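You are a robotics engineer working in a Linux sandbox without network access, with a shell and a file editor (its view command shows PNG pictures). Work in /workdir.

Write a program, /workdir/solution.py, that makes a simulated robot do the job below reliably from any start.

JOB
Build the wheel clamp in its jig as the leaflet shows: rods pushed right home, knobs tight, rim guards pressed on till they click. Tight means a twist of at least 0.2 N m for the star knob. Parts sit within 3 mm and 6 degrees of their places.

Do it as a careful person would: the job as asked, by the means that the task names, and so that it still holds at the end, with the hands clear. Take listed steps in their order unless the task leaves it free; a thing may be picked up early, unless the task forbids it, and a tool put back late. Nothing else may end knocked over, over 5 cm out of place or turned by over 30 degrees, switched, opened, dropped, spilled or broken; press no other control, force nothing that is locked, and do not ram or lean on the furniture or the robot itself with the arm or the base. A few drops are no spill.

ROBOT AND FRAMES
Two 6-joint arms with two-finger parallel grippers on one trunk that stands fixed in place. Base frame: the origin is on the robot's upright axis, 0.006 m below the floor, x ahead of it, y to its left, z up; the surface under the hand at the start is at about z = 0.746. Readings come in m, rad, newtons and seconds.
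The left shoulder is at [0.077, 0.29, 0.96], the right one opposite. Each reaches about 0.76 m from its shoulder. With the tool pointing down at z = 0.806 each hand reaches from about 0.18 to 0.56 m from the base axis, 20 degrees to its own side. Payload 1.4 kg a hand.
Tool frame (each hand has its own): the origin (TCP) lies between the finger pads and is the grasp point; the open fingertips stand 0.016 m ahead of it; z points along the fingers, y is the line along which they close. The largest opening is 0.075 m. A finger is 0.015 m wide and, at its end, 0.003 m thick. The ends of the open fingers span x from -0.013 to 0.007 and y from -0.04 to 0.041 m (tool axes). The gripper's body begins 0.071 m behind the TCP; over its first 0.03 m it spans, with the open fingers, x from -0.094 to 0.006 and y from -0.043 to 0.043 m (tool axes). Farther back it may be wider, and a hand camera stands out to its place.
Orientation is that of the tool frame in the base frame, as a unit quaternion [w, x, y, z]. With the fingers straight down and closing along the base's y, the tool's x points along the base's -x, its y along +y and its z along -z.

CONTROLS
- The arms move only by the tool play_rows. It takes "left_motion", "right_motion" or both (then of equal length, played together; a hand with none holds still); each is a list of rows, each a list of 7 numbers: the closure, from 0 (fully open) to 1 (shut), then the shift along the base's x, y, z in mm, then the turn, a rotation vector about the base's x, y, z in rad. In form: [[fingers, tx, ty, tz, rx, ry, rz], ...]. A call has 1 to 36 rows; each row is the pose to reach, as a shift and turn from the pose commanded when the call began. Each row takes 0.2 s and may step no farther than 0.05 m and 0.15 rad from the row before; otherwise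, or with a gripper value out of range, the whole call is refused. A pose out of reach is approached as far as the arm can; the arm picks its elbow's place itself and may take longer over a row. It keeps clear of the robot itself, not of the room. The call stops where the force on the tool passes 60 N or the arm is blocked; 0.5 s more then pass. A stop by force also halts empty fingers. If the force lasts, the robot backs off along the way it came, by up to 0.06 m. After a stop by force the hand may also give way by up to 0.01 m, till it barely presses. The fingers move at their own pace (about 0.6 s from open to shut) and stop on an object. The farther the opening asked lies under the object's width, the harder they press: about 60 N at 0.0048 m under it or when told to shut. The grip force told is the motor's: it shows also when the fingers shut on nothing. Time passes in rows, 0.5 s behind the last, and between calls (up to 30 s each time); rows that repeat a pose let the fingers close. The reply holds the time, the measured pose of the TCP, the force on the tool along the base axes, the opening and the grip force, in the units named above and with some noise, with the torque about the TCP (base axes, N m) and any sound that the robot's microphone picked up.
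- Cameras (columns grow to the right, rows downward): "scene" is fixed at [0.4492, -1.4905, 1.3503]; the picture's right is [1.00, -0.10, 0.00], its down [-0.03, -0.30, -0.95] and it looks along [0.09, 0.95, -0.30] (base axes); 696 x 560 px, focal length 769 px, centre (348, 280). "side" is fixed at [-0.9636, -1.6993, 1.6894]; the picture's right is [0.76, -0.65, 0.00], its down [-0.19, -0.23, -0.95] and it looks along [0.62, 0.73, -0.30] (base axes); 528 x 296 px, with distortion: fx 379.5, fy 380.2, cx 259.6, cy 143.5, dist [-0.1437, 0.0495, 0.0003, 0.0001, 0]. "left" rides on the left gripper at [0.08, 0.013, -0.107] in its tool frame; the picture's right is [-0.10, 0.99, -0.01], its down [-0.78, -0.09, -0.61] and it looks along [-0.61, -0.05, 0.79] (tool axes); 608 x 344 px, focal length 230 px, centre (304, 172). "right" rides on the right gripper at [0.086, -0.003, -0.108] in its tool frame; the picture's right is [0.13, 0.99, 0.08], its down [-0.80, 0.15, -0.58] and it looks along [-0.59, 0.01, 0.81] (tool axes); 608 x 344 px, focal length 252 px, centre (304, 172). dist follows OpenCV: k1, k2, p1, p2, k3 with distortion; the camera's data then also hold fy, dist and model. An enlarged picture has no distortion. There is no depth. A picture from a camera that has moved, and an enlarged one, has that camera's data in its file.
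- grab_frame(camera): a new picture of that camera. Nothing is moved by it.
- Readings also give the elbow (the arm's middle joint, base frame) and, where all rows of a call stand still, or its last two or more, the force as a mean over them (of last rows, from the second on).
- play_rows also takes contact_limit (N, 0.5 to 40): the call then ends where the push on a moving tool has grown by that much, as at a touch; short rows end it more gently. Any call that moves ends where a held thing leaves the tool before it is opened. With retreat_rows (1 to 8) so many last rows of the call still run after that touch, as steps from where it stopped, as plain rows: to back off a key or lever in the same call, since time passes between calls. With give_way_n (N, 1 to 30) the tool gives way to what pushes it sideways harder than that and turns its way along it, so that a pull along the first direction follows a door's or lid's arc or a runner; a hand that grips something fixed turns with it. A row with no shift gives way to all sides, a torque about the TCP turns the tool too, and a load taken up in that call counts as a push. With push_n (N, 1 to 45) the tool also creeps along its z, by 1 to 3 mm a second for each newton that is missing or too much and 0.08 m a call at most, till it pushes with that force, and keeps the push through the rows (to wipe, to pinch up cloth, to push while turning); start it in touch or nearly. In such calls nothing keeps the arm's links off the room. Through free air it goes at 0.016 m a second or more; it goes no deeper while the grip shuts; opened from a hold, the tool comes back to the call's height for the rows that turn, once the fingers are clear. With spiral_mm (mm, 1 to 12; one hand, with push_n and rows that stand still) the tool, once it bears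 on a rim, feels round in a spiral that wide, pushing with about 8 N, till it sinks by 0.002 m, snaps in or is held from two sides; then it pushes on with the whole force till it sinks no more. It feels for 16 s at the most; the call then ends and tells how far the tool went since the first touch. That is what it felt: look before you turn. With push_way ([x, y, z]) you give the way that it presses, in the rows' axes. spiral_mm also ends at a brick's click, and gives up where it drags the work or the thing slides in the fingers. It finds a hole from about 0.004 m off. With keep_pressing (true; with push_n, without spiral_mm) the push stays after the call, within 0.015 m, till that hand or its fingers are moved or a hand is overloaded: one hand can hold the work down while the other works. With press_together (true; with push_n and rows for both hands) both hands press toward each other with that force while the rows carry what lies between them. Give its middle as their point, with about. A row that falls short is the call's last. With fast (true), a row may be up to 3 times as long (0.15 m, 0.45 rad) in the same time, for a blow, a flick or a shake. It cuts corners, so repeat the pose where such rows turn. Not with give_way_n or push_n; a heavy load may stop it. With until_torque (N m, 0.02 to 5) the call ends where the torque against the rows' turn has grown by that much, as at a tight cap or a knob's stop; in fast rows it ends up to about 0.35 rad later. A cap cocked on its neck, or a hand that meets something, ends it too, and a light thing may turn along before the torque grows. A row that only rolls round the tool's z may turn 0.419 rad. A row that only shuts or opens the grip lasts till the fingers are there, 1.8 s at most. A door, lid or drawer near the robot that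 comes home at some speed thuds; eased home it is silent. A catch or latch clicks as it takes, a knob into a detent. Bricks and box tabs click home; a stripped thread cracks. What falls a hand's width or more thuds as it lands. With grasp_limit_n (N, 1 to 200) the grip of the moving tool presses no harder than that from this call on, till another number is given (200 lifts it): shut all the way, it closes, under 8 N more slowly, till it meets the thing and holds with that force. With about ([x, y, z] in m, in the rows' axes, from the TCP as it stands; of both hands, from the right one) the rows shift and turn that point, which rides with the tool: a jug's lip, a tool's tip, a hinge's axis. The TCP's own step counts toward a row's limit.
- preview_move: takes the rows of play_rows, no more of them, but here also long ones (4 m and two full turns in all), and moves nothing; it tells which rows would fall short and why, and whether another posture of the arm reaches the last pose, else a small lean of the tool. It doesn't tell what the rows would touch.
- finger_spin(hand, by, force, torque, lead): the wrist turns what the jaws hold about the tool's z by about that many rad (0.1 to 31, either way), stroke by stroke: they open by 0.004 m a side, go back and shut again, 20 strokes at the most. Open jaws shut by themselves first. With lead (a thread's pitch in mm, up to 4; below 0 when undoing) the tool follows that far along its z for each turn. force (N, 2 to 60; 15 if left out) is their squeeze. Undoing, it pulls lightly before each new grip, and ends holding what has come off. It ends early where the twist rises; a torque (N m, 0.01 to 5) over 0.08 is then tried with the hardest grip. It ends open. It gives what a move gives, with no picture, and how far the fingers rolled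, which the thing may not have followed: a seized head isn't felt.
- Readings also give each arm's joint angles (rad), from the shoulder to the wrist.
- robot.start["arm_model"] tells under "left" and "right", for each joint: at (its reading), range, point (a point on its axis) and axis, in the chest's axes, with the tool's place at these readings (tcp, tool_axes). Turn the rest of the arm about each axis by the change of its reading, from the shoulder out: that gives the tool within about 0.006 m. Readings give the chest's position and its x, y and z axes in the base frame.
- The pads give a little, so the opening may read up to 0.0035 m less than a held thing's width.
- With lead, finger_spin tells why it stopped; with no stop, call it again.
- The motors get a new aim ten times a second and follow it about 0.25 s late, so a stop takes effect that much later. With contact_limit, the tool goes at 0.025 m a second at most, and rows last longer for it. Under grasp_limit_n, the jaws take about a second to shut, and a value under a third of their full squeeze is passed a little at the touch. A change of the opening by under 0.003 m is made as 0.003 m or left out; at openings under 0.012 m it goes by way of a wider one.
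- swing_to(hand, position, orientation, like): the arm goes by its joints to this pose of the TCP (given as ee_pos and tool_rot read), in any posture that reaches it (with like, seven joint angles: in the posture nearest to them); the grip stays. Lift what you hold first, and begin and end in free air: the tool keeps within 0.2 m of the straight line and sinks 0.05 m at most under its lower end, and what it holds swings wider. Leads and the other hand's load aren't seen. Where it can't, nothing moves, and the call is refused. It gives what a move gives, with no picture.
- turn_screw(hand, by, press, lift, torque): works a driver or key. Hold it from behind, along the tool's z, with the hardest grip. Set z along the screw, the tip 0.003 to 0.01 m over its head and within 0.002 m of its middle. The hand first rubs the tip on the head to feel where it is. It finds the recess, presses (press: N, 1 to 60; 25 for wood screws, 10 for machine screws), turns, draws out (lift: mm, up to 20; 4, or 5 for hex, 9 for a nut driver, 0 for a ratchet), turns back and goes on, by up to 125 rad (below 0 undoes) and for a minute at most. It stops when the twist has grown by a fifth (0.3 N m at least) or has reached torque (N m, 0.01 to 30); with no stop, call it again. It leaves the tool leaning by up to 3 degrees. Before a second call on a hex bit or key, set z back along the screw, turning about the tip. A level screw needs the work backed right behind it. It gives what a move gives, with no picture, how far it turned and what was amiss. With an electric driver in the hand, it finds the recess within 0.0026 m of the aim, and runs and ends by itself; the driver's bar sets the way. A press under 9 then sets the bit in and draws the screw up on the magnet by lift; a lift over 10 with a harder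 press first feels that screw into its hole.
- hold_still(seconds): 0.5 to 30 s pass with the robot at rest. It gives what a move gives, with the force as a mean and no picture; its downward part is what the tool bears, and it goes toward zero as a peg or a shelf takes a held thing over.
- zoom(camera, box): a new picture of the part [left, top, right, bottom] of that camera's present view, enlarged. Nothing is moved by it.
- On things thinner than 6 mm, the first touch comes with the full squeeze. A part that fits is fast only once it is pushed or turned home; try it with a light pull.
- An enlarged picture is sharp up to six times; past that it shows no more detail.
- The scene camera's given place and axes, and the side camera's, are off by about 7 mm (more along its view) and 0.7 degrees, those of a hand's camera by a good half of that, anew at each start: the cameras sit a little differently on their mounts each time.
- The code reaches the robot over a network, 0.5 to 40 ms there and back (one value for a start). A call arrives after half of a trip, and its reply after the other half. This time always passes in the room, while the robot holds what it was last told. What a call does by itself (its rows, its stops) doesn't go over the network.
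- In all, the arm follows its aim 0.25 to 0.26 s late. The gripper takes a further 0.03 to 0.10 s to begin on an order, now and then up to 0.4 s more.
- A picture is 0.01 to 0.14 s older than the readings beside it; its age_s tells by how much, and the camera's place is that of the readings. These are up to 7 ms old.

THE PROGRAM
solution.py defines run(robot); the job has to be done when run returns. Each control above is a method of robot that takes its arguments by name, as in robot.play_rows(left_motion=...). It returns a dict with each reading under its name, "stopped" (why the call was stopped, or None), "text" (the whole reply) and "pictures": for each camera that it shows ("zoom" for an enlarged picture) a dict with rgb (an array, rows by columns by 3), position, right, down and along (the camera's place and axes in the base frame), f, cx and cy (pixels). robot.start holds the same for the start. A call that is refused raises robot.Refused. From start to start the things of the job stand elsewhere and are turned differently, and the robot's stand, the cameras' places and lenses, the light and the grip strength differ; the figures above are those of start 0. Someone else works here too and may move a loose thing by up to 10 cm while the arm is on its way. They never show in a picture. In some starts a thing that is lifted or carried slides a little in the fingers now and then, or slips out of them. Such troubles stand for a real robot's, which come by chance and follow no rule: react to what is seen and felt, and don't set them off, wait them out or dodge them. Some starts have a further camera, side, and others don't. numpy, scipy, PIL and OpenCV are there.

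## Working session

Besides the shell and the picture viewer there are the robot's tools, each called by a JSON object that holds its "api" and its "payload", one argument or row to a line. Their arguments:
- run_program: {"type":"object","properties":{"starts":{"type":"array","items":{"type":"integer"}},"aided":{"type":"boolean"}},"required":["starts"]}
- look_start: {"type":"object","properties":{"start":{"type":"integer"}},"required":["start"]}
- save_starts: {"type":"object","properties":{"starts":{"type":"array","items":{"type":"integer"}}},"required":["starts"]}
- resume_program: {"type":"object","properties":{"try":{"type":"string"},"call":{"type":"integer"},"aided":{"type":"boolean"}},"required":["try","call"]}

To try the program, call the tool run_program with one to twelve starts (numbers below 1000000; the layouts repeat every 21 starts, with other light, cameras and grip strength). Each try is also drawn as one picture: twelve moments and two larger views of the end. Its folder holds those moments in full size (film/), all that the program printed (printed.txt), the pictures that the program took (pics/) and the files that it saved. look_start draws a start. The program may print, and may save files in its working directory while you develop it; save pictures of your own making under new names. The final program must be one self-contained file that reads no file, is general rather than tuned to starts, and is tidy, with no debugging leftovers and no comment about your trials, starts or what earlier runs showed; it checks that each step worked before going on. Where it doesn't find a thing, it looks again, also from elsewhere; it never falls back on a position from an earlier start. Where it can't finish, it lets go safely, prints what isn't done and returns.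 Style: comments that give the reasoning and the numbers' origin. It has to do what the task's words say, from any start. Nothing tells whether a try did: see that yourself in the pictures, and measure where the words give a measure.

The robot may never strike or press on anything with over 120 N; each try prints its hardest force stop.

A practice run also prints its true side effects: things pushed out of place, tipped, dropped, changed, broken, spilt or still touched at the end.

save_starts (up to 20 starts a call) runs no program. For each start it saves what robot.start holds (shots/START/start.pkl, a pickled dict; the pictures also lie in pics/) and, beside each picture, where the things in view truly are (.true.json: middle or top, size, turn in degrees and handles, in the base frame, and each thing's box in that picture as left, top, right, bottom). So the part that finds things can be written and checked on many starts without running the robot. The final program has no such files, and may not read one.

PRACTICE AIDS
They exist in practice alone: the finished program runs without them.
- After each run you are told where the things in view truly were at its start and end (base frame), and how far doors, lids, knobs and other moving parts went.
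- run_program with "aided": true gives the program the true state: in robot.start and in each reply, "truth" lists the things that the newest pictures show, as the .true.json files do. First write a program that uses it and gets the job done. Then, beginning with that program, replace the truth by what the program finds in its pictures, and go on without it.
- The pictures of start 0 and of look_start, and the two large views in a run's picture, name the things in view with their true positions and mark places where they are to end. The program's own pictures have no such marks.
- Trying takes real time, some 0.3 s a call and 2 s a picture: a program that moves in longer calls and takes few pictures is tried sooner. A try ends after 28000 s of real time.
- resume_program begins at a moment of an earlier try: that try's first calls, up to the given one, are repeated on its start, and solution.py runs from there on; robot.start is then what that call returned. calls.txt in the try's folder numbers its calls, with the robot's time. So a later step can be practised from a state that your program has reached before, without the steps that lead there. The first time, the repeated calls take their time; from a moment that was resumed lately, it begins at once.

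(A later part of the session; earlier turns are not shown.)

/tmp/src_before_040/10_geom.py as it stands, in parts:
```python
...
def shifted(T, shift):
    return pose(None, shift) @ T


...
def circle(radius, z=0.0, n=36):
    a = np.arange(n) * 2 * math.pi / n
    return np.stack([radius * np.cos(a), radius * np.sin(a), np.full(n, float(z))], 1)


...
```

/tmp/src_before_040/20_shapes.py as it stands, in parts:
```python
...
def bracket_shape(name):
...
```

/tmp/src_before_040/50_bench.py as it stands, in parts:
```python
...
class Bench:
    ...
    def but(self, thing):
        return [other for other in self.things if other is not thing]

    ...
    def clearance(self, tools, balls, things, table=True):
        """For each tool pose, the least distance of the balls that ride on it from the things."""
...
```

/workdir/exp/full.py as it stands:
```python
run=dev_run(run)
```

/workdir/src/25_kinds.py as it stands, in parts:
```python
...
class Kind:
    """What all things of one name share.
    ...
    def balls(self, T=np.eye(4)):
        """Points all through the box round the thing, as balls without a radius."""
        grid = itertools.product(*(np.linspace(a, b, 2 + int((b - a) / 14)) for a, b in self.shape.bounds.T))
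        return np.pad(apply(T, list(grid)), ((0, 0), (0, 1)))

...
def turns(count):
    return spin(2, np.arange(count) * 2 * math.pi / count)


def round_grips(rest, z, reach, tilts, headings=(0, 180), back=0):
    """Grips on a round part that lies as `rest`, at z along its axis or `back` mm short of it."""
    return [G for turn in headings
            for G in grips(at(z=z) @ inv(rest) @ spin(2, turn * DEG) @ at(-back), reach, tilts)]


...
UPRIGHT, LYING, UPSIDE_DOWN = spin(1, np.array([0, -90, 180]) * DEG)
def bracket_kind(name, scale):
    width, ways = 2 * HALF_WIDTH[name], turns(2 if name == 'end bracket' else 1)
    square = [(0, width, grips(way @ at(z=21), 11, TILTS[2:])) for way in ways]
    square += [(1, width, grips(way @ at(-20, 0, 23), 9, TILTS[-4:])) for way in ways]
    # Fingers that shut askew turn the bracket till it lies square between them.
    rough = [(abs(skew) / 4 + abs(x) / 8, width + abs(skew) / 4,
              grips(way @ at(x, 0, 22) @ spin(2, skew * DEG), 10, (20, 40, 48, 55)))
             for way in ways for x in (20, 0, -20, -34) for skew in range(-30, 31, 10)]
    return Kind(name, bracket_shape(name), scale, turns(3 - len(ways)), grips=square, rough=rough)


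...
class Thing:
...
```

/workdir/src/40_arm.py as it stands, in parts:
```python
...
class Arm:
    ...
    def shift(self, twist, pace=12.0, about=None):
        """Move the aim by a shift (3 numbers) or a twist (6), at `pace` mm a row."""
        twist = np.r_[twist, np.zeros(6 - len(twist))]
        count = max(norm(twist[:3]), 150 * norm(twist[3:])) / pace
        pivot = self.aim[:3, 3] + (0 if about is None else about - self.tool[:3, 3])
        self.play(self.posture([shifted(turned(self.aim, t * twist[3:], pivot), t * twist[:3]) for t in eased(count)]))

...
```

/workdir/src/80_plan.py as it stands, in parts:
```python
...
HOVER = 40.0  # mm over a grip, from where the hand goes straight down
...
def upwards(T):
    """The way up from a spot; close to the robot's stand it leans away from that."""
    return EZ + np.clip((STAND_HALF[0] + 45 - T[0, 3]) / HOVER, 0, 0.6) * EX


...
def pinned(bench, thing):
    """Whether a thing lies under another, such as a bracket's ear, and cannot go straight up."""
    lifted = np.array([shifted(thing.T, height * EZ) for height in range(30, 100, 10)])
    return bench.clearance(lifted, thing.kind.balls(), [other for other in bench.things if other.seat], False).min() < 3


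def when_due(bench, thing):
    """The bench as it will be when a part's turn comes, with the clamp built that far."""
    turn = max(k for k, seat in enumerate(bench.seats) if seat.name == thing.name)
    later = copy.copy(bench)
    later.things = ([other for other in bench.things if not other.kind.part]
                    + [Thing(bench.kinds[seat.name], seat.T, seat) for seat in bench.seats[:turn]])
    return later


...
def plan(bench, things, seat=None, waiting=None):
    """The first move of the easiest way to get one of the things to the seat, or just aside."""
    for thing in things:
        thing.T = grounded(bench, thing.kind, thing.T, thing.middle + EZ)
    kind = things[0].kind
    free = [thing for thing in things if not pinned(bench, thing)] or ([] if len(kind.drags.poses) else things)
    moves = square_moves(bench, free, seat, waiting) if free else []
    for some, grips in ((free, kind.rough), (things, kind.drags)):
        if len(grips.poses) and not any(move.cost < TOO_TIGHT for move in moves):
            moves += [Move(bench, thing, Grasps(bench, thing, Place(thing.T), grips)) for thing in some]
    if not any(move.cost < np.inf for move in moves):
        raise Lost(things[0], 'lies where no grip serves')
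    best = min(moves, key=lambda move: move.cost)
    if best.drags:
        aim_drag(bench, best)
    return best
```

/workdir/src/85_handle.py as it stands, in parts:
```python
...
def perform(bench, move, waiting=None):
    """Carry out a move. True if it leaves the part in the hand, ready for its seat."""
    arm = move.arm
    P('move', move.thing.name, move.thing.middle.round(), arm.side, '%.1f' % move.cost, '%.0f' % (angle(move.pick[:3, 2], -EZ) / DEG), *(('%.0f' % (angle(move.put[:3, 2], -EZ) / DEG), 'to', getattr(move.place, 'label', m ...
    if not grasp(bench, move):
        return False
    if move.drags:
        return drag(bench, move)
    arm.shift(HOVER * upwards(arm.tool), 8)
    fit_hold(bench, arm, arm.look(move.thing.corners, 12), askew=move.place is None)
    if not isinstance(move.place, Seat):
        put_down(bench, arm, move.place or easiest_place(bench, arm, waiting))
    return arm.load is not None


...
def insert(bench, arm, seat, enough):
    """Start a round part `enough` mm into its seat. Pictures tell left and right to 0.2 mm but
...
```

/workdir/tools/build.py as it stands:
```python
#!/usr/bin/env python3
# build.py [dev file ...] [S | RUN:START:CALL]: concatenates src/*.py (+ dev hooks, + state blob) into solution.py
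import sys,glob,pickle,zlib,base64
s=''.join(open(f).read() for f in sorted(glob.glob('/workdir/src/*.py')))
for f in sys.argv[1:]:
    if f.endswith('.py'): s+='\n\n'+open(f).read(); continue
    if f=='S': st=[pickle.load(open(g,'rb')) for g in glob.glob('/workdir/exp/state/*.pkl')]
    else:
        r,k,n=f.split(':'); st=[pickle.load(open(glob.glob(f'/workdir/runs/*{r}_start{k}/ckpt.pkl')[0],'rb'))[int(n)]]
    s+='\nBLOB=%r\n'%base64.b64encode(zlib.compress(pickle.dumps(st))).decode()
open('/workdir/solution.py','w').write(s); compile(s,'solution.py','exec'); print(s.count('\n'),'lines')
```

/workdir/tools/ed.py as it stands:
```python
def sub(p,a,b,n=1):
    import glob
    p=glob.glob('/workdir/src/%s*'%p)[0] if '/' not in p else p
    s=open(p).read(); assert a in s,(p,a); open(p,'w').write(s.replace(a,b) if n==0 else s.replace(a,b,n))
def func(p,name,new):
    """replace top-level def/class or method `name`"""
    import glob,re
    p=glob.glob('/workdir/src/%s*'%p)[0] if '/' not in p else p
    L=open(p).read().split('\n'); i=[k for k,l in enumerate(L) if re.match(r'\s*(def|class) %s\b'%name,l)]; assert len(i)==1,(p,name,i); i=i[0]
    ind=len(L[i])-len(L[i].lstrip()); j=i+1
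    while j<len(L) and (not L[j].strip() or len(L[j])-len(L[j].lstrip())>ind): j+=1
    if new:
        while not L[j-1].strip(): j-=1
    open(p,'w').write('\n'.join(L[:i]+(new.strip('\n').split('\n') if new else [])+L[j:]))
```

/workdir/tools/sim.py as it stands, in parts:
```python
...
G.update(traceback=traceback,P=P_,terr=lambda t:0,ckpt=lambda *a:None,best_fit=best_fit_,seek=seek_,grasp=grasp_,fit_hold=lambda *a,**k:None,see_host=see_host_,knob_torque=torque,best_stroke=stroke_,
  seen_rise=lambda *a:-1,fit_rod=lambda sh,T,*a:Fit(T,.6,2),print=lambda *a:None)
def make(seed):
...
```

View /workdir/v/a.png

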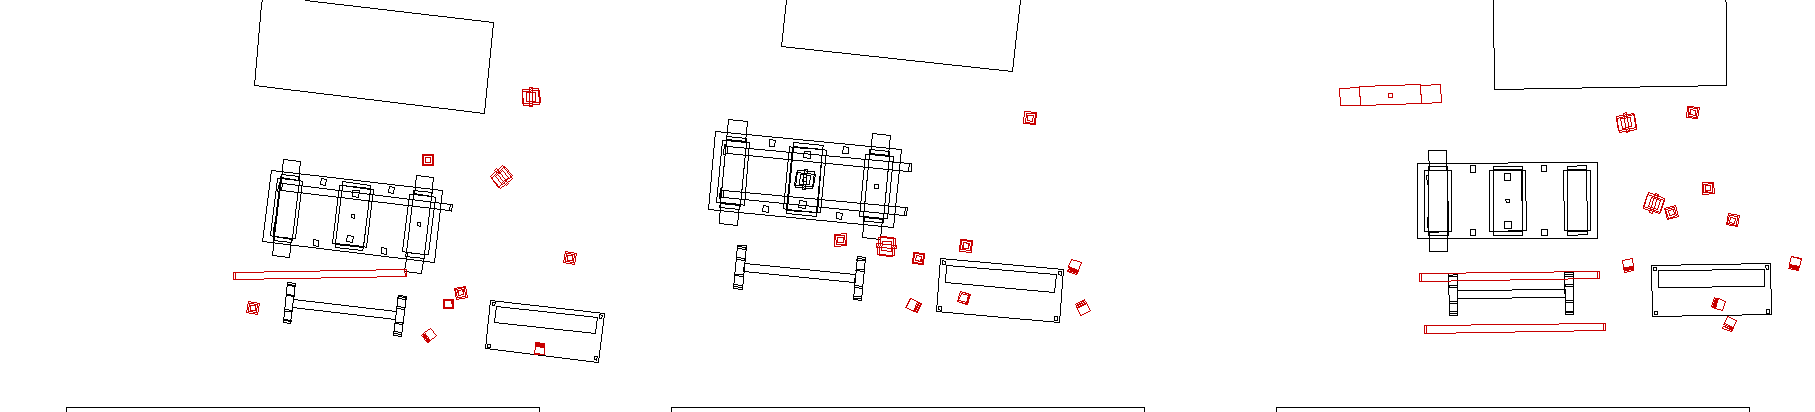

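```bash
cd /workdir && cat > /tmp/e.py <<'E'
import sys; sys.path.insert(0,'tools')
from ed import *
sub('80_','''

def when_due(''','''

def way_from_under(bench, thing):
    """The shortest free shift, just off the ground, after which a thing can go up; or None."""
    for way in np.vstack([circle(length, 5, 12) for length in (20, 35, 50)]):
        path = np.array([shifted(thing.T, share * way) for share in (0.4, 0.7, 1)])
        if (bench.clearance(path, thing.kind.balls(), bench.but(thing), False).min() > 1
                and not any(pinned(bench, Thing(thing.kind, T)) for T in path[1:])):
            return way
    return None


def when_due(''')
sub('80_',"""    free = [thing for thing in things if not pinned(bench, thing)] or ([] if len(kind.drags.poses) else things)
""","""    free = [thing for thing in things if not pinned(bench, thing) or way_from_under(bench, thing) is not None]
    free = free or ([] if len(kind.drags.poses) else things)
""")
sub('85_',"""    arm.shift(HOVER * upwards(arm.tool), 8)
""","""    way = way_from_under(bench, move.thing) if pinned(bench, move.thing) else None
    if way is not None:
        arm.shift(way, 6)
    arm.shift(HOVER * upwards(arm.tool), 8)
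""")
sub('25_',"""    return Kind(name, bracket_shape(name), scale, turns(3 - len(ways)), grips=square, rough=rough)""",
"""    by_stud = [] if name == 'end bracket' else [(0, 6.2, round_grips(UPRIGHT, 38, 6, (40, 50, 58), range(0, 360, 20)))]
    return Kind(name, bracket_shape(name), scale, turns(3 - len(ways)), [UPRIGHT], square, rough, by_stud)""")
E
python3 /tmp/e.py; export OMP_NUM_THREADS=1; (python3 tools/sim.py 119 121 129 140 141 142 143 144 > /tmp/s1.txt 2>&1 &  python3 tools/sim.py 145 146 147 148 149 150 151 152 > /tmp/s2.txt 2>&1; wait); cut -c1-500 /tmp/s1.txt /tmp/s2.txt
```

```text
Still running in the background as job /tmp/bash_jobs.1000/a5dc11e44de9 (pid 12221).
```

```bash
cd /workdir && cut -c1-500 /tmp/s1.txt /tmp/s2.txt; python3 tools/build.py exp/hook.py exp/full.py
```

```text
119 ok 85s/803s 
121 FAIL 89s/639s 
129 ok 50s/872s 
140 ok 102s/759s !hit sliding bracket -7@shift !hit sliding bracket -5@shift
Traceback (most recent call last):
  File "/workdir/tools/sim.py", line 98, in <module>
    for seat in b.seats: OUT.append('|'); persist(3,build_in,b,seat)
                                          ~~~~~~~^^^^^^^^^^^^^^^^^^^
  File "/workdir/src/95_run.py", line 67, in persist
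    return step(bench, *arguments)
  File "/workdir/src/95_run.py", line 52, in build_in
    find_lost(bench)
    ~~~~~~~~~^^^^^^^
  File "/workdir/src/95_run.py", line 35, in find_lost
    restock(bench)
    ~~~~~~~^^^^^^^
  File "/workdir/src/70_survey.py", line 130, in restock
    seek(bench, bench.kinds[name])
    ~~~~^^^^^^^^^^^^^^^^^^^^^^^^^^
  File "/workdir/tools/sim.py", line 50, in seek_
    if not inspect(b,t): warn('not inspected')
           ~~~~~~~^^^^^
  File "/workdir/src/70_survey.py", line 91, in inspect
    if thing.name == 'end bracket' and not right_way_round(bench, thing.T, view):
                                           ~~~~~~~~~~~~~~~^^^^^^^^^^^^^^^^^^^^^^
  File "/workdir/src/68_locate.py", line 52, in right_way_round
    return (brightness(circle(3) + BORE_X * EX) > 1.25 * brightness(circle(3) + 12 * EX)) == (face > 0)
            ~~~~~~~~~~^^^^^^^^^^^^^^^^^^^^^^^^^
  File "/workdir/src/68_locate.py", line 49, in brightness
    return view.rgb[y, x].mean() + 8
           ~~~~~~~~^^^^^^
IndexError: index 826 is out of bounds for axis 1 with size 608
141 FAIL 8s/131s !T<line 49, in brightness
    return view.rgb[y, x].mean() + 8
           ~~~~~~~~^^^^^^
IndexError: index 826 is out of bounds for axis 1 with size 608
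>
Traceback (most recent call last):
  File "/workdir/tools/sim.py", line 98, in <module>
    for seat in b.seats: OUT.append('|'); persist(3,build_in,b,seat)
                                          ~~~~~~~^^^^^^^^^^^^^^^^^^^
  File "/workdir/src/95_run.py", line 67, in persist
    return step(bench, *arguments)
  File "/workdir/src/95_run.py", line 52, in build_in
    find_lost(bench)
    ~~~~~~~~~^^^^^^^
  File "/workdir/src/95_run.py", line 35, in find_lost
    restock(bench)
    ~~~~~~~^^^^^^^
  File "/workdir/src/70_survey.py", line 130, in restock
    seek(bench, bench.kinds[name])
    ~~~~^^^^^^^^^^^^^^^^^^^^^^^^^^
  File "/workdir/tools/sim.py", line 50, in seek_
    if not inspect(b,t): warn('not inspected')
           ~~~~~~~^^^^^
  File "/workdir/src/70_survey.py", line 91, in inspect
    if thing.name == 'end bracket' and not right_way_round(bench, thing.T, view):
                                           ~~~~~~~~~~~~~~~^^^^^^^^^^^^^^^^^^^^^^
  File "/workdir/src/68_locate.py", line 52, in right_way_round
    return (brightness(circle(3) + BORE_X * EX) > 1.25 * brightness(circle(3) + 12 * EX)) == (face > 0)
            ~~~~~~~~~~^^^^^^^^^^^^^^^^^^^^^^^^^
  File "/workdir/src/68_locate.py", line 49, in brightness
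    return view.rgb[y, x].mean() + 8
           ~~~~~~~~^^^^^^
IndexError: index 831 is out of bounds for axis 1 with size 608
142 FAIL 6s/108s !T<a end bracket lies where no grip serves> !T<line 49, in brightness
    return view.rgb[y, x].mean() + 8
           ~~~~~~~~^^^^^^
IndexError: index 831 is out of bounds for axis 1 with size 608
>
Traceback (most recent call last):
  File "/workdir/tools/sim.py", line 98, in <module>
    for seat in b.seats: OUT.append('|'); persist(3,build_in,b,seat)
                                          ~~~~~~~^^^^^^^^^^^^^^^^^^^
  File "/workdir/src/95_run.py", line 67, in persist
    return step(bench, *arguments)
  File "/workdir/src/95_run.py", line 52, in build_in
    find_lost(bench)
    ~~~~~~~~~^^^^^^^
  File "/workdir/src/95_run.py", line 35, in find_lost
    restock(bench)
    ~~~~~~~^^^^^^^
  File "/workdir/src/70_survey.py", line 130, in restock
    seek(bench, bench.kinds[name])
    ~~~~^^^^^^^^^^^^^^^^^^^^^^^^^^
  File "/workdir/tools/sim.py", line 50, in seek_
    if not inspect(b,t): warn('not inspected')
           ~~~~~~~^^^^^
  File "/workdir/src/70_survey.py", line 91, in inspect
    if thing.name == 'end bracket' and not right_way_round(bench, thing.T, view):
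                                           ~~~~~~~~~~~~~~~^^^^^^^^^^^^^^^^^^^^^^
  File "/workdir/src/68_locate.py", line 52, in right_way_round
    return (brightness(circle(3) + BORE_X * EX) > 1.25 * brightness(circle(3) + 12 * EX)) == (face > 0)
            ~~~~~~~~~~^^^^^^^^^^^^^^^^^^^^^^^^^
  File "/workdir/src/68_locate.py", line 49, in brightness
    return view.rgb[y, x].mean() + 8
           ~~~~~~~~^^^^^^
IndexError: index 833 is out of bounds for axis 1 with size 608
143 FAIL 7s/130s !T<a star knob lies where no grip serves> !T<line 49, in brightness
    return view.rgb[y, x].mean() + 8
           ~~~~~~~~^^^^^^
IndexError: index 833 is out of bounds for axis 1 with size 608
>
144 ok 23s/769s 
Traceback (most recent call last):
  File "/workdir/tools/sim.py", line 98, in <module>
    for seat in b.seats: OUT.append('|'); persist(3,build_in,b,seat)
                                          ~~~~~~~^^^^^^^^^^^^^^^^^^^
  File "/workdir/src/95_run.py", line 67, in persist
    return step(bench, *arguments)
  File "/workdir/src/95_run.py", line 52, in build_in
    find_lost(bench)
    ~~~~~~~~~^^^^^^^
  File "/workdir/src/95_run.py", line 35, in find_lost
    restock(bench)
    ~~~~~~~^^^^^^^
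  File "/workdir/src/70_survey.py", line 130, in restock
    seek(bench, bench.kinds[name])
    ~~~~^^^^^^^^^^^^^^^^^^^^^^^^^^
  File "/workdir/tools/sim.py", line 50, in seek_
    if not inspect(b,t): warn('not inspected')
           ~~~~~~~^^^^^
  File "/workdir/src/70_survey.py", line 91, in inspect
    if thing.name == 'end bracket' and not right_way_round(bench, thing.T, view):
                                           ~~~~~~~~~~~~~~~^^^^^^^^^^^^^^^^^^^^^^
  File "/workdir/src/68_locate.py", line 52, in right_way_round
    return (brightness(circle(3) + BORE_X * EX) > 1.25 * brightness(circle(3) + 12 * EX)) == (face > 0)
            ~~~~~~~~~~^^^^^^^^^^^^^^^^^^^^^^^^^
  File "/workdir/src/68_locate.py", line 49, in brightness
    return view.rgb[y, x].mean() + 8
           ~~~~~~~~^^^^^^
IndexError: index 1102 is out of bounds for axis 1 with size 608
145 FAIL 4s/74s !T<ine 49, in brightness
    return view.rgb[y, x].mean() + 8
           ~~~~~~~~^^^^^^
IndexError: index 1102 is out of bounds for axis 1 with size 608
>
146 ok 101s/918s 
147 ok 112s/943s 
148 ok 117s/703s 
149 ok 82s/816s 
150 ok 172s/814s !host hidden 0.2@set_bracket>offer !hit guide rod -0@make_room>drag>lower>shift !hit guide rod -5@make_room>drag>set_gap !hit guide rod -5@make_room>drag>lower>shift !hidden rim guard 0.44@grasp>locate
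151 ok 79s/816s 
Traceback (most recent call last):
  File "/workdir/tools/sim.py", line 98, in <module>
    for seat in b.seats: OUT.append('|'); persist(3,build_in,b,seat)
                                          ~~~~~~~^^^^^^^^^^^^^^^^^^^
  File "/workdir/src/95_run.py", line 67, in persist
    return step(bench, *arguments)
  File "/workdir/src/95_run.py", line 52, in build_in
    find_lost(bench)
    ~~~~~~~~~^^^^^^^
  File "/workdir/src/95_run.py", line 35, in find_lost
    restock(bench)
    ~~~~~~~^^^^^^^
  File "/workdir/src/70_survey.py", line 130, in restock
    seek(bench, bench.kinds[name])
    ~~~~^^^^^^^^^^^^^^^^^^^^^^^^^^
  File "/workdir/tools/sim.py", line 50, in seek_
    if not inspect(b,t): warn('not inspected')
           ~~~~~~~^^^^^
  File "/workdir/src/70_survey.py", line 91, in inspect
    if thing.name == 'end bracket' and not right_way_round(bench, thing.T, view):
                                           ~~~~~~~~~~~~~~~^^^^^^^^^^^^^^^^^^^^^^
  File "/workdir/src/68_locate.py", line 52, in right_way_round
    return (brightness(circle(3) + BORE_X * EX) > 1.25 * brightness(circle(3) + 12 * EX)) == (face > 0)
            ~~~~~~~~~~^^^^^^^^^^^^^^^^^^^^^^^^^
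  File "/workdir/src/68_locate.py", line 49, in brightness
    return view.rgb[y, x].mean() + 8
           ~~~~~~~~^^^^^^
IndexError: index 970 is out of bounds for axis 1 with size 608
152 FAIL 3s/38s !T<line 49, in brightness
    return view.rgb[y, x].mean() + 8
           ~~~~~~~~^^^^^^
IndexError: index 970 is out of bounds for axis 1 with size 608
>
3005 lines
```

```bash
cd /workdir && sed -i 's/  seen_rise=lambda \*a:-1,/  seen_rise=lambda *a:-1,right_way_round=lambda *a:True,/' tools/sim.py; export OMP_NUM_THREADS=1; nohup python3 tools/sim.py 121 141 142 143 145 152 $(seq 153 175) > /tmp/s1.txt 2>&1 &
```

```text
(no output)
```

{"api": "run_program", "payload": {
  "starts": [0,1,2,3,4,5,6,15,16,17,19],
  "aided": true
}}

```text
start 0: the program ran to its end; ended at 1836 s after 1173 calls; force stops 1, the hardest at 60 N; side effects: none; picture: runs/040_start0/film.png
truly, at the start (base frame, m): end bracket middle [0.624, 0.329, 0.761], turned 100.0 degrees; head carriage middle [0.361, 0.375, 0.767], turned -129.0 degrees; sliding bracket middle [0.468, 0.47, 0.767], turned 1.0 degrees; guide rod middle [0.321, 0.015, 0.752], turned -178.0 degrees; guide rod middle [0.424, 0.062, 0.752], turned -175.0 degrees; clamp claw middle [0.492, -0.306, 0.776], turned -147.0 degrees; clamp claw middle [0.569, -0.329, 0.776], turned 156.0 degrees; clamp claw middle [0.707, -0.271, 0.776], turned 81.0 degrees; clamp claw middle [0.638, -0.112, 0.776], turned 62.0 degrees; star knob middle [0.568, -0.154, 0.76], turned -154.0 degrees; star knob middle [0.721, -0.175, 0.76], turned -150.0 degrees; rim guard middle [0.479, -0.156, 0.755], turned 150.0 degrees; rim guard middle [0.325, -0.253, 0.755], turned -50.0 degrees; rim guard middle [0.422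, -0.455, 0.755], turned 158.0 degrees; rim guard middle [0.407, -0.4, 0.762], turned 31.0 degrees
truly, at the end (base frame, m): end bracket middle [0.534, 0.201, 0.792], turned -86.0 degrees; head carriage middle [0.542, 0.079, 0.799], turned -86.0 degrees; sliding bracket middle [0.55, -0.042, 0.799], turned -86.0 degrees; guide rod middle [0.58, 0.061, 0.791], turned 4.0 degrees; guide rod middle [0.506, 0.055, 0.791], turned 4.0 degrees; clamp claw middle [0.462, 0.194, 0.819], turned -95.0 degrees; clamp claw middle [0.606, 0.204, 0.819], turned -174.0 degrees; clamp claw middle [0.477, -0.047, 0.819], turned 84.0 degrees; clamp claw middle [0.622, -0.038, 0.819], turned 97.0 degrees; star knob middle [0.542, 0.079, 0.821], turned -149.0 degrees; star knob middle [0.55, -0.042, 0.821], turned -158.0 degrees; rim guard middle [0.606, 0.204, 0.849], turned 105.0 degrees; rim guard middle [0.462, 0.194, 0.849], turned 135.0 degrees; rim guard middle [0.622, -0.038, 0.849], turned -96.0 degrees; rim guard middle [0.477, -0.047, 0.849], turned 125.0 degrees

start 1: the program ran to its end; ended at 1851 s after 1284 calls; force stops 0; side effects: none; picture: runs/040_start1/film.png
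truly, at the start (base frame, m): end bracket middle [0.699, 0.428, 0.753], turned 97.0 degrees; head carriage middle [0.501, 0.58, 0.76], turned -75.0 degrees; sliding bracket middle [0.648, 0.597, 0.76], turned -31.0 degrees; guide rod middle [0.378, 0.202, 0.757], turned 175.0 degrees; guide rod middle [0.428, 0.198, 0.757], turned 175.0 degrees; clamp claw middle [0.461, 0.126, 0.77], turned -68.0 degrees; clamp claw middle [0.514, -0.215, 0.77], turned 114.0 degrees; clamp claw middle [0.49, -0.051, 0.77], turned -16.0 degrees; clamp claw middle [0.687, -0.219, 0.77], turned -6.0 degrees; star knob middle [0.729, 0.008, 0.752], turned -172.0 degrees; star knob middle [0.615, -0.188, 0.752], turned 137.0 degrees; rim guard middle [0.343, -0.008, 0.746], turned -115.0 degrees; rim guard middle [0.348, -0.141, 0.756], turned -103.0 degrees; rim guard middle [0.413, -0.299, 0.746], turned -109.0 degrees; rim guard middle [0.366, -0.336, 0.746], turned 6.0 degrees
truly, at the end (base frame, m): end bracket middle [0.581, 0.322, 0.787], turned -95.0 degrees; head carriage middle [0.569, 0.19, 0.794], turned -95.0 degrees; sliding bracket middle [0.558, 0.061, 0.794], turned -95.0 degrees; guide rod middle [0.607, 0.164, 0.786], turned -5.0 degrees; guide rod middle [0.527, 0.171, 0.786], turned 175.0 degrees; clamp claw middle [0.659, 0.313, 0.815], turned -71.0 degrees; clamp claw middle [0.635, 0.054, 0.815], turned 104.0 degrees; clamp claw middle [0.503, 0.327, 0.815], turned -164.0 degrees; clamp claw middle [0.48, 0.068, 0.815], turned -18.0 degrees; star knob middle [0.569, 0.19, 0.818], turned -51.0 degrees; star knob middle [0.558, 0.061, 0.818], turned 140.0 degrees; rim guard middle [0.635, 0.054, 0.848], turned 135.0 degrees; rim guard middle [0.659, 0.313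, 0.848], turned -5.0 degrees; rim guard middle [0.48, 0.068, 0.848], turned 156.0 degrees; rim guard middle [0.503, 0.327, 0.848], turned -172.0 degrees

start 2: the program ran to its end; ended at 1979 s after 1328 calls; force stops 0; side effects: none; picture: runs/040_start2/film.png
truly, at the start (base frame, m): end bracket middle [0.663, 0.159, 0.757], turned -19.0 degrees; head carriage middle [0.365, 0.48, 0.764], turned 179.0 degrees; sliding bracket middle [0.495, 0.393, 0.764], turned 158.0 degrees; guide rod middle [0.316, 0.148, 0.749], turned 180.0 degrees; guide rod middle [0.393, 0.106, 0.762], turned 177.0 degrees; clamp claw middle [0.545, 0.076, 0.781], turned -173.0 degrees; clamp claw middle [0.412, -0.452, 0.773], turned -79.0 degrees; clamp claw middle [0.452, -0.089, 0.773], turned 169.0 degrees; clamp claw middle [0.549, -0.273, 0.773], turned -98.0 degrees; star knob middle [0.666, -0.079, 0.757], turned -121.0 degrees; star knob middle [0.629, -0.147, 0.757], turned -159.0 degrees; rim guard middle [0.348, -0.1, 0.751], turned 137.0 degrees; rim guard middle [0.335, -0.235, 0.759], turned 8.0 degrees; rim guard middle [0.352, -0.193, 0.761], turned -94.0 degrees; rim guard middle [0.355, -0.266, 0.761], turned -115.0 degrees
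truly, at the end (base frame, m): end bracket middle [0.542, 0.243, 0.789], turned -92.0 degrees; head carriage middle [0.538, 0.12, 0.796], turned 88.0 degrees; sliding bracket middle [0.533, -0.001, 0.796], turned 87.0 degrees; guide rod middle [0.5, 0.101, 0.788], turned 178.0 degrees; guide rod middle [0.574, 0.098, 0.788], turned 178.0 degrees; clamp claw middle [0.615, 0.239, 0.816], turned -174.0 degrees; clamp claw middle [0.46, 0.002, 0.816], turned 74.0 degrees; star knob middle [0.533, -0.001, 0.819], turned -138.0 degrees; star knob middle [0.538, 0.12, 0.819], turned 179.0 degrees; rim guard middle [0.46, 0.002, 0.846], turned -68.0 degrees

start 3: the program did not end by itself; ended at 176 s after 102 calls; force stops 0; side effects: none; picture: runs/040_start3/film.png
truly, at the start (base frame, m): end bracket middle [0.612, 0.43, 0.765], turned 52.0 degrees; head carriage middle [0.437, 0.345, 0.772], turned -149.0 degrees; sliding bracket middle [0.6, 0.256, 0.772], turned 50.0 degrees; guide rod middle [0.316, 0.05, 0.756], turned 176.0 degrees; guide rod middle [0.402, 0.046, 0.765], turned -96.0 degrees; clamp claw middle [0.59, -0.262, 0.781], turned -141.0 degrees; clamp claw middle [0.473, -0.201, 0.781], turned -112.0 degrees; clamp claw middle [0.654, -0.119, 0.781], turned -106.0 degrees; clamp claw middle [0.489, -0.424, 0.781], turned -81.0 degrees; star knob middle [0.666, -0.065, 0.764], turned -10.0 degrees; star knob middle [0.475, -0.257, 0.764], turned 3.0 degrees; rim guard middle [0.309, -0.146, 0.759], turned 172.0 degrees; rim guard middle [0.327, -0.289, 0.768], turned -102.0 degrees; rim guard middle [0.308, -0.385, 0.768], turned -52.0 degrees; rim guard middle [0.429, -0.501, 0.759], turned -145.0 degrees
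truly, at the end (base frame, m): end bracket middle [0.612, 0.43, 0.765], turned 52.0 degrees; head carriage middle [0.437, 0.345, 0.772], turned -149.0 degrees; sliding bracket middle [0.6, 0.256, 0.772], turned 50.0 degrees; guide rod middle [0.316, 0.05, 0.756], turned 176.0 degrees; guide rod middle [0.402, 0.046, 0.765], turned -96.0 degrees; clamp claw middle [0.59, -0.262, 0.781], turned -141.0 degrees; clamp claw middle [0.473, -0.201, 0.781], turned -112.0 degrees; clamp claw middle [0.654, -0.119, 0.781], turned -106.0 degrees; clamp claw middle [0.489, -0.424, 0.781], turned -81.0 degrees; star knob middle [0.666, -0.065, 0.764], turned -10.0 degrees; star knob middle [0.475, -0.257, 0.764], turned 3.0 degrees; rim guard middle [0.309, -0.146, 0.759], turned 172.0 degrees; rim guard middle [0.327, -0.289, 0.768], turned -102.0 degrees; rim guard middle [0.308, -0.385, 0.768], turned -52.0 degrees; rim guard middle [0.429, -0.501, 0.759], turned -145.0 degrees
[100 173s]   locate sliding bracket 0.64 363 [ 0.78 -0.27 -0.57 -0.68  0.31  0.  ] dz 0.2 [-0.6 -1.6  1.7]
[102 176s]   locate head carriage 0.68 400 [-0.3   0.5   1.85 -0.35  0.1   0.21] dz 2.6 [-1.1 -1.   4.2]

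start 4: the program ran to its end; ended at 1813 s after 1175 calls; force stops 0; side effects: none; picture: runs/040_start4/film.png
truly, at the start (base frame, m): end bracket middle [0.589, 0.362, 0.765], turned 127.0 degrees; head carriage middle [0.345, 0.383, 0.772], turned -112.0 degrees; sliding bracket middle [0.49, 0.254, 0.772], turned -75.0 degrees; guide rod middle [0.34, -0.002, 0.77], turned -174.0 degrees; guide rod middle [0.389, 0.002, 0.77], turned -174.0 degrees; clamp claw middle [0.504, -0.222, 0.782], turned 77.0 degrees; clamp claw middle [0.506, 0.088, 0.79], turned -122.0 degrees; clamp claw middle [0.324, -0.207, 0.782], turned -36.0 degrees; clamp claw middle [0.606, -0.345, 0.782], turned -101.0 degrees; star knob middle [0.624, -0.193, 0.765], turned 124.0 degrees; star knob middle [0.383, -0.467, 0.773], turned -78.0 degrees; rim guard middle [0.372, -0.212, 0.759], turned 107.0 degrees; rim guard middle [0.332, -0.316, 0.759], turned -109.0 degrees; rim guard middle [0.385, -0.333, 0.767], turned 92.0 degrees; rim guard middle [0.679, -0.294, 0.759], turned 105.0 degrees
truly, at the end (base frame, m): end bracket middle [0.518, 0.148, 0.798], turned -84.0 degrees; head carriage middle [0.53, 0.021, 0.805], turned -85.0 degrees; sliding bracket middle [0.542, -0.105, 0.805], turned -85.0 degrees; guide rod middle [0.493, -0.005, 0.798], turned -174.0 degrees; guide rod middle [0.571, 0.003, 0.798], turned 6.0 degrees; clamp claw middle [0.618, -0.098, 0.826], turned 107.0 degrees; clamp claw middle [0.594, 0.155, 0.826], turned -112.0 degrees; clamp claw middle [0.467, -0.112, 0.826], turned 85.0 degrees; clamp claw middle [0.442, 0.139, 0.826], turned -66.0 degrees; star knob middle [0.53, 0.021, 0.829], turned 107.0 degrees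; star knob middle [0.542, -0.105, 0.829], turned -144.0 degrees; rim guard middle [0.594, 0.155, 0.858], turned 104.0 degrees; rim guard middle [0.442, 0.139, 0.858], turned 177.0 degrees; rim guard middle [0.618, -0.098, 0.858], turned -84.0 degrees; rim guard middle [0.467, -0.112, 0.858], turned 152.0 degrees

start 5: the program ran to its end; ended at 1935 s after 1296 calls; force stops 0; side effects: none; picture: runs/040_start5/film.png
truly, at the start (base frame, m): end bracket middle [0.659, 0.376, 0.76], turned 57.0 degrees; head carriage middle [0.408, 0.387, 0.767], turned -74.0 degrees; sliding bracket middle [0.556, 0.562, 0.767], turned -85.0 degrees; guide rod middle [0.318, 0.176, 0.751], turned 176.0 degrees; guide rod middle [0.431, 0.132, 0.751], turned -178.0 degrees; clamp claw middle [0.536, -0.213, 0.776], turned -132.0 degrees; clamp claw middle [0.516, -0.386, 0.776], turned 48.0 degrees; clamp claw middle [0.666, -0.199, 0.776], turned 79.0 degrees; clamp claw middle [0.574, -0.06, 0.776], turned 80.0 degrees; star knob middle [0.632, -0.118, 0.76], turned -147.0 degrees; star knob middle [0.504, -0.115, 0.76], turned 111.0 degrees; rim guard middle [0.355, -0.185, 0.762], turned 11.0 degrees; rim guard middle [0.297, -0.166, 0.754], turned -158.0 degrees; rim guard middle [0.354, -0.271, 0.762], turned 87.0 degrees; rim guard middle [0.311, -0.35, 0.754], turned 58.0 degrees
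truly, at the end (base frame, m): end bracket middle [0.545, 0.299, 0.792], turned -91.0 degrees; head carriage middle [0.543, 0.173, 0.799], turned -91.0 degrees; sliding bracket middle [0.541, 0.05, 0.799], turned -91.0 degrees; guide rod middle [0.58, 0.151, 0.792], turned -1.0 degrees; guide rod middle [0.504, 0.152, 0.792], turned -1.0 degrees; clamp claw middle [0.472, 0.299, 0.82], turned -136.0 degrees; clamp claw middle [0.467, 0.052, 0.82], turned -93.0 degrees; clamp claw middle [0.615, 0.049, 0.82], turned 100.0 degrees; clamp claw middle [0.62, 0.296, 0.82], turned 78.0 degrees; star knob middle [0.541, 0.05, 0.822], turned -41.0 degrees; star knob middle [0.543, 0.173, 0.822], turned -151.0 degrees; rim guard middle [0.62, 0.296, 0.851], turned 108.0 degrees; rim guard middle [0.472, 0.299, 0.851], turned 113.0 degrees; rim guard middle [0.467, 0.052, 0.851], turned 3.0 degrees; rim guard middle [0.615, 0.049, 0.851], turned -80.0 degrees

start 6: the program ran to its end; ended at 2264 s after 1414 calls; force stops 0; side effects: none; picture: runs/040_start6/film.png
truly, at the start (base frame, m): end bracket middle [0.54, 0.393, 0.756], turned -16.0 degrees; head carriage middle [0.416, 0.374, 0.762], turned -170.0 degrees; sliding bracket middle [0.73, 0.433, 0.762], turned -16.0 degrees; guide rod middle [0.387, 0.071, 0.747], turned -179.0 degrees; guide rod middle [0.514, 0.073, 0.747], turned 180.0 degrees; clamp claw middle [0.713, -0.314, 0.772], turned -150.0 degrees; clamp claw middle [0.441, -0.183, 0.779], turned 71.0 degrees; clamp claw middle [0.772, -0.239, 0.772], turned 0.0 degrees; clamp claw middle [0.55, -0.311, 0.772], turned -13.0 degrees; star knob middle [0.755, -0.068, 0.755], turned 93.0 degrees; star knob middle [0.637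, -0.154, 0.755], turned -152.0 degrees; rim guard middle [0.382, -0.226, 0.749], turned -109.0 degrees; rim guard middle [0.428, -0.308, 0.757], turned -65.0 degrees; rim guard middle [0.394, -0.28, 0.749], turned -104.0 degrees; rim guard middle [0.43, -0.474, 0.749], turned 134.0 degrees
truly, at the end (base frame, m): end bracket middle [0.611, 0.234, 0.788], turned -89.0 degrees; head carriage middle [0.612, 0.109, 0.794], turned 91.0 degrees; sliding bracket middle [0.614, -0.015, 0.794], turned -90.0 degrees; guide rod middle [0.65, 0.088, 0.787], turned 1.0 degrees; guide rod middle [0.575, 0.086, 0.787], turned -179.0 degrees; clamp claw middle [0.688, -0.014, 0.815], turned -86.0 degrees; clamp claw middle [0.685, 0.234, 0.815], turned 132.0 degrees; clamp claw middle [0.54, -0.015, 0.815], turned -1.0 degrees; clamp claw middle [0.537, 0.231, 0.815], turned -20.0 degrees; star knob middle [0.614, -0.015, 0.818], turned -125.0 degrees; star knob middle [0.612, 0.109, 0.818], turned -25.0 degrees; rim guard middle [0.688, -0.014, 0.846], turned -158.0 degrees; rim guard middle [0.54, -0.015, 0.846], turned -89.0 degrees; rim guard middle [0.537, 0.231, 0.846], turned 73.0 degrees; rim guard middle [0.685, 0.234, 0.846], turned 120.0 degrees

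start 15: the program ran to its end; ended at 2009 s after 1333 calls; force stops 0; side effects: none; picture: runs/040_start15/film.png
truly, at the start (base frame, m): end bracket middle [0.531, 0.46, 0.761], turned -106.0 degrees; head carriage middle [0.425, 0.235, 0.767], turned -63.0 degrees; sliding bracket middle [0.667, 0.257, 0.767], turned 16.0 degrees; guide rod middle [0.46, -0.003, 0.752], turned 177.0 degrees; guide rod middle [0.417, -0.001, 0.765], turned 179.0 degrees; clamp claw middle [0.506, -0.064, 0.784], turned 37.0 degrees; clamp claw middle [0.685, -0.014, 0.777], turned -56.0 degrees; clamp claw middle [0.668, -0.233, 0.777], turned 71.0 degrees; clamp claw middle [0.373, -0.339, 0.784], turned 130.0 degrees; star knob middle [0.502, -0.267, 0.76], turned -34.0 degrees; star knob middle [0.603, -0.287, 0.76], turned 131.0 degrees; rim guard middle [0.405, -0.187, 0.754], turned 166.0 degrees; rim guard middle [0.357, -0.222, 0.754], turned -54.0 degrees; rim guard middle [0.35, -0.388, 0.762], turned 167.0 degrees; rim guard middle [0.359, -0.579, 0.754], turned 110.0 degrees
truly, at the end (base frame, m): end bracket middle [0.562, 0.126, 0.793], turned -91.0 degrees; head carriage middle [0.56, 0.002, 0.799], turned -91.0 degrees; sliding bracket middle [0.559, -0.12, 0.799], turned -91.0 degrees; guide rod middle [0.522, -0.019, 0.792], turned 179.0 degrees; guide rod middle [0.597, -0.019, 0.792], turned -1.0 degrees; clamp claw middle [0.635, 0.124, 0.82], turned 99.0 degrees; clamp claw middle [0.489, 0.126, 0.82], turned 33.0 degrees; clamp claw middle [0.632, -0.121, 0.82], turned 72.0 degrees; clamp claw middle [0.486, -0.118, 0.82], turned -117.0 degrees; star knob middle [0.56, 0.002, 0.822], turned 90.0 degrees; star knob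 middle [0.559, -0.12, 0.822], turned -76.0 degrees; rim guard middle [0.635, 0.124, 0.85], turned 92.0 degrees; rim guard middle [0.486, -0.118, 0.85], turned 32.0 degrees; rim guard middle [0.489, 0.126, 0.85], turned 166.0 degrees; rim guard middle [0.632, -0.121, 0.85], turned -95.0 degrees

start 16: the program ran to its end; ended at 1911 s after 1259 calls; force stops 0; side effects: none; picture: runs/040_start16/film.png
truly, at the start (base frame, m): end bracket middle [0.69, 0.275, 0.745], turned 115.0 degrees; head carriage middle [0.402, 0.263, 0.752], turned 16.0 degrees; sliding bracket middle [0.569, 0.173, 0.752], turned 78.0 degrees; guide rod middle [0.3, 0.027, 0.737], turned 173.0 degrees; guide rod middle [0.403, -0.033, 0.737], turned 172.0 degrees; clamp claw middle [0.488, -0.415, 0.761], turned -168.0 degrees; clamp claw middle [0.539, -0.499, 0.761], turned 163.0 degrees; clamp claw middle [0.357, -0.265, 0.761], turned 153.0 degrees; clamp claw middle [0.33, -0.219, 0.761], turned -89.0 degrees; star knob middle [0.758, -0.387, 0.745], turned -74.0 degrees; star knob middle [0.472, -0.457, 0.745], turned -20.0 degrees; rim guard middle [0.289, -0.288, 0.739], turned -136.0 degrees; rim guard middle [0.322, -0.394, 0.747], turned -75.0 degrees; rim guard middle [0.323, -0.346, 0.749], turned -86.0 degrees; rim guard middle [0.279, -0.588, 0.739], turned 175.0 degrees
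truly, at the end (base frame, m): end bracket middle [0.524, 0.065, 0.777], turned -94.0 degrees; head carriage middle [0.516, -0.057, 0.784], turned 86.0 degrees; sliding bracket middle [0.508, -0.178, 0.784], turned 86.0 degrees; guide rod middle [0.477, -0.076, 0.776], turned -4.0 degrees; guide rod middle [0.552, -0.081, 0.776], turned -4.0 degrees; clamp claw middle [0.58, -0.183, 0.804], turned -120.0 degrees; clamp claw middle [0.597, 0.059, 0.804], turned -165.0 degrees; clamp claw middle [0.436, -0.174, 0.804], turned 150.0 degrees; star knob middle [0.508, -0.178, 0.806], turned -160.0 degrees; star knob middle [0.516, -0.057, 0.806], turned -79.0 degrees; rim guard middle [0.436, -0.174, 0.834], turned 144.0 degrees; rim guard middle [0.58, -0.183, 0.834], turned -171.0 degrees; rim guard middle [0.597, 0.059, 0.834], turned -54.0 degrees

start 17: the program ran to its end; ended at 1684 s after 1105 calls; force stops 0; side effects: none; picture: runs/040_start17/film.png
truly, at the start (base frame, m): end bracket middle [0.617, 0.36, 0.747], turned -119.0 degrees; head carriage middle [0.382, 0.421, 0.754], turned 25.0 degrees; sliding bracket middle [0.421, 0.208, 0.754], turned -88.0 degrees; guide rod middle [0.415, -0.055, 0.739], turned 173.0 degrees; guide rod middle [0.371, -0.016, 0.752], turned 174.0 degrees; clamp claw middle [0.446, -0.467, 0.763], turned 127.0 degrees; clamp claw middle [0.318, -0.223, 0.763], turned -101.0 degrees; clamp claw middle [0.598, -0.2, 0.763], turned 57.0 degrees; clamp claw middle [0.408, -0.341, 0.763], turned 126.0 degrees; star knob middle [0.622, -0.141, 0.747], turned 16.0 degrees; star knob middle [0.559, -0.382, 0.747], turned -38.0 degrees; rim guard middle [0.286, -0.323, 0.751], turned -113.0 degrees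; rim guard middle [0.246, -0.362, 0.741], turned 70.0 degrees; rim guard middle [0.357, -0.529, 0.741], turned 103.0 degrees; rim guard middle [0.389, -0.416, 0.741], turned 137.0 degrees
truly, at the end (base frame, m): end bracket middle [0.53, 0.104, 0.779], turned -97.0 degrees; head carriage middle [0.516, -0.018, 0.786], turned -97.0 degrees; sliding bracket middle [0.502, -0.14, 0.786], turned -96.0 degrees; guide rod middle [0.476, -0.035, 0.778], turned -7.0 degrees; guide rod middle [0.551, -0.044, 0.778], turned 173.0 degrees; clamp claw middle [0.457, 0.111, 0.806], turned 120.0 degrees; clamp claw middle [0.429, -0.132, 0.806], turned -103.0 degrees; clamp claw middle [0.574, -0.148, 0.806], turned 56.0 degrees; clamp claw middle [0.602, 0.094, 0.806], turned 155.0 degrees; star knob middle [0.516, -0.018, 0.809], turned 66.0 degrees; star knob middle [0.502, -0.14, 0.809], turned 31.0 degrees; rim guard middle [0.602, 0.094, 0.837], turned -94.0 degrees; rim guard middle [0.429, -0.132, 0.837], turned 139.0 degrees; rim guard middle [0.457, 0.111, 0.837], turned -29.0 degrees; rim guard middle [0.574, -0.148, 0.837], turned -95.0 degrees

start 19: the program ran to its end; ended at 1515 s after 977 calls; force stops 0; side effects: none; picture: runs/040_start19/film.png
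truly, at the start (base frame, m): end bracket middle [0.491, 0.375, 0.747], turned -74.0 degrees; head carriage middle [0.416, 0.209, 0.754], turned -1.0 degrees; sliding bracket middle [0.625, 0.173, 0.754], turned 59.0 degrees; guide rod middle [0.29, -0.043, 0.739], turned 172.0 degrees; guide rod middle [0.397, -0.058, 0.739], turned 172.0 degrees; clamp claw middle [0.613, -0.222, 0.763], turned -162.0 degrees; clamp claw middle [0.326, -0.228, 0.763], turned -1.0 degrees; clamp claw middle [0.508, -0.321, 0.763], turned -60.0 degrees; clamp claw middle [0.438, -0.481, 0.763], turned -55.0 degrees; star knob middle [0.6, -0.311, 0.747], turned -151.0 degrees; star knob middle [0.729, -0.408, 0.747], turned 2.0 degrees; rim guard middle [0.268, -0.256, 0.741], turned -22.0 degrees; rim guard middle [0.305, -0.371, 0.749], turned 58.0 degrees; rim guard middle [0.243, -0.477, 0.741], turned 169.0 degrees; rim guard middle [0.344, -0.586, 0.741], turned 145.0 degrees
truly, at the end (base frame, m): end bracket middle [0.522, 0.035, 0.779], turned -96.0 degrees; head carriage middle [0.509, -0.087, 0.785], turned 83.0 degrees; sliding bracket middle [0.495, -0.207, 0.785], turned -96.0 degrees; guide rod middle [0.47, -0.103, 0.778], turned -6.0 degrees; guide rod middle [0.543, -0.111, 0.778], turned -6.0 degrees; clamp claw middle [0.423, -0.199, 0.805], turned -142.0 degrees; clamp claw middle [0.567, -0.214, 0.805], turned 116.0 degrees; clamp claw middle [0.45, 0.042, 0.805], turned 0.0 degrees; clamp claw middle [0.594, 0.026, 0.805], turned -58.0 degrees; star knob middle [0.509, -0.087, 0.808], turned 104.0 degrees; star knob middle [0.495, -0.207, 0.808], turned -136.0 degrees; rim guard middle [0.268, -0.256, 0.741], turned -22.0 degrees; rim guard middle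 [0.355, -0.287, 0.741], turned 173.0 degrees; rim guard middle [0.243, -0.477, 0.741], turned 169.0 degrees; rim guard middle [0.344, -0.586, 0.741], turned 145.0 degrees
```

```bash
cd /workdir && tools/sm 040; cut -c1-330 /tmp/s1.txt; tail -5 runs/040_start3/printed.txt | cut -c1-300; ls runs/040_start3; tail -3 runs/040_start3/calls.txt | cut -c1-300
```

```text
== 0: 15/15 done; last ('1171', '1828', 'rim guard on the near claw of the sliding bracket') end ('1173', '1836') missed 0 again 0 stir 0 snap 4 thud 0 moves 20
     202 the left arm did not get there (stopped in row 1 (left hand): the force on the tool passed its limit at 60 N (the readings are from after the stop); t
== 1: 15/15 done; last ('1282', '1843', 'rim guard on the near claw of the sliding bracket') end ('1284', '1851') missed 8 again 0 stir 0 snap 4 thud 0 moves 23
     653 the left arm did not get there (stopped in row 6 (left hand): the held thing left the tool; the commanded pose is now the measured one) | 1122 the rim guard on the far claw of the sliding bracket does not go on
== 2: 15/15 done; last ('1326', '1971', 'rim guard on the near claw of the sliding bracket') end ('1328', '1979') missed 2 again 0 stir 0 snap 4 thud 0 moves 22
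== 3: -1/15 done; last None end None missed 0 again 0 stir 0 snap 0 thud 0 moves 0
== 4: 15/15 done; last ('1174', '1806', 'rim guard on the near claw of the sliding bracket') end ('1175', '1813') missed 1 again 0 stir 0 snap 4 thud 0 moves 22
== 5: 15/15 done; last ('1295', '1930', 'rim guard on the near claw of the sliding bracket') end ('1296', '1935') missed 3 again 0 stir 0 snap 4 thud 0 moves 20
== 6: 15/15 done; last ('1413', '2260', 'rim guard on the near claw of the sliding bracket') end ('1414', '2264') missed 0 again 0 stir 0 snap 4 thud 0 moves 25
== 15: 15/15 done; last ('1332', '2003', 'rim guard on the near claw of the sliding bracket') end ('1333', '2009') missed 0 again 1 stir 0 snap 4 thud 0 moves 20
     1190 a rim guard is not in its seat
== 16: 15/15 done; last ('1258', '1907', 'rim guard on the near claw of the sliding bracket') end ('1259', '1911') missed 2 again 0 stir 0 snap 4 thud 0 moves 25
     219 the left hand has met something | 882 the right arm did not get there (stopped in row 6 (right hand): the held thing left the tool; the commanded pose is now the measured one)
== 17: 15/15 done; last ('1104', '1680', 'rim guard on the near claw of the sliding bracket') end ('1105', '1684') missed 0 again 1 stir 0 snap 4 thud 0 moves 20
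== 19: 11/15 done; last ('901', '1404', 'near claw of the sliding bracket') end ('977', '1515') missed 0 again 0 stir 0 snap 0 thud 0 moves 27
     911 out of the left arm's reach+++++
121 FAIL 110s/639s 
141 FAIL 68s/348s !T<no end bracket could be brought>
142 FAIL 9s/108s !T<a end bracket lies where no grip serves>
143 FAIL 29s/531s !T<a star knob lies where no grip serves>
145 ok 38s/926s !host hidden 0.2@set_bracket>offer !hit sliding bracket -4@shift !hit sliding bracket -3@shift
152 ok 236s/739s !hit sliding bracket -1@make_room>put_down>lower>shift !hit sliding bracket -3@make_room>put_down>lower>shift
153 ok 147s/786s 
154 ok 26s/731s 
155 ok 14s/745s 
156 ok 17s/748s 
157 ok 51s/840s 
158 FAIL 12s/347s !T<no camera can get near enough>
159 ok 42s/720s 
160 ok 42s/757s 
161 FAIL 16s/330s 
162 ok 18s/782s brL2227~[701. 146.] !host hidden 0.2@set_bracket>offer
163 ok 52s/905s 
164 ok 71s/832s 
165 ok 71s/836s 
166 ok 79s/907s 
167 ok 57s/861s 
168 ok 110s/764s 
169 ok 136s/927s 
170 ok 173s/801s !hit holder -1@grasp>set_gap
171 ok 75s/808s !hit rack -1@put_down>lower>shift
172 ok 122s/887s 
173 FAIL 34s/714s !own -2@grasp>travel !own -2@grasp>inspect_rod>side_view>face>travel !own -2@grasp>settle>shift !own -0@grasp>settle>shift !hit guide rod -1@drag>set_gap !hit guide rod -4@drag>lower>shift !own -9@drag>shift !own -9@drag>set_gap !own -9@drag>lower>shift !own -9@drag>let_go>set_gap !own -9@drag>let_go>shift !own
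174 FAIL 10s/523s !T<no free way for the right hand>
175 ok 47s/850s !hit guide rod -0@make_room>drag>lower>shift
[100 173s]   locate sliding bracket 0.64 363 [ 0.78 -0.27 -0.57 -0.68  0.31  0.  ] dz 0.2 [-0.6 -1.6  1.7]
[102 176s]   locate head carriage 0.68 400 [-0.3   0.5   1.85 -0.35  0.1   0.21] dz 2.6 [-1.1 -1.   4.2]
calls.txt
film
film.png
pics
printed.txt
solution.py
100 173.5 s zoom
101 176.3 s play_rows
102 176.4 s zoom
```

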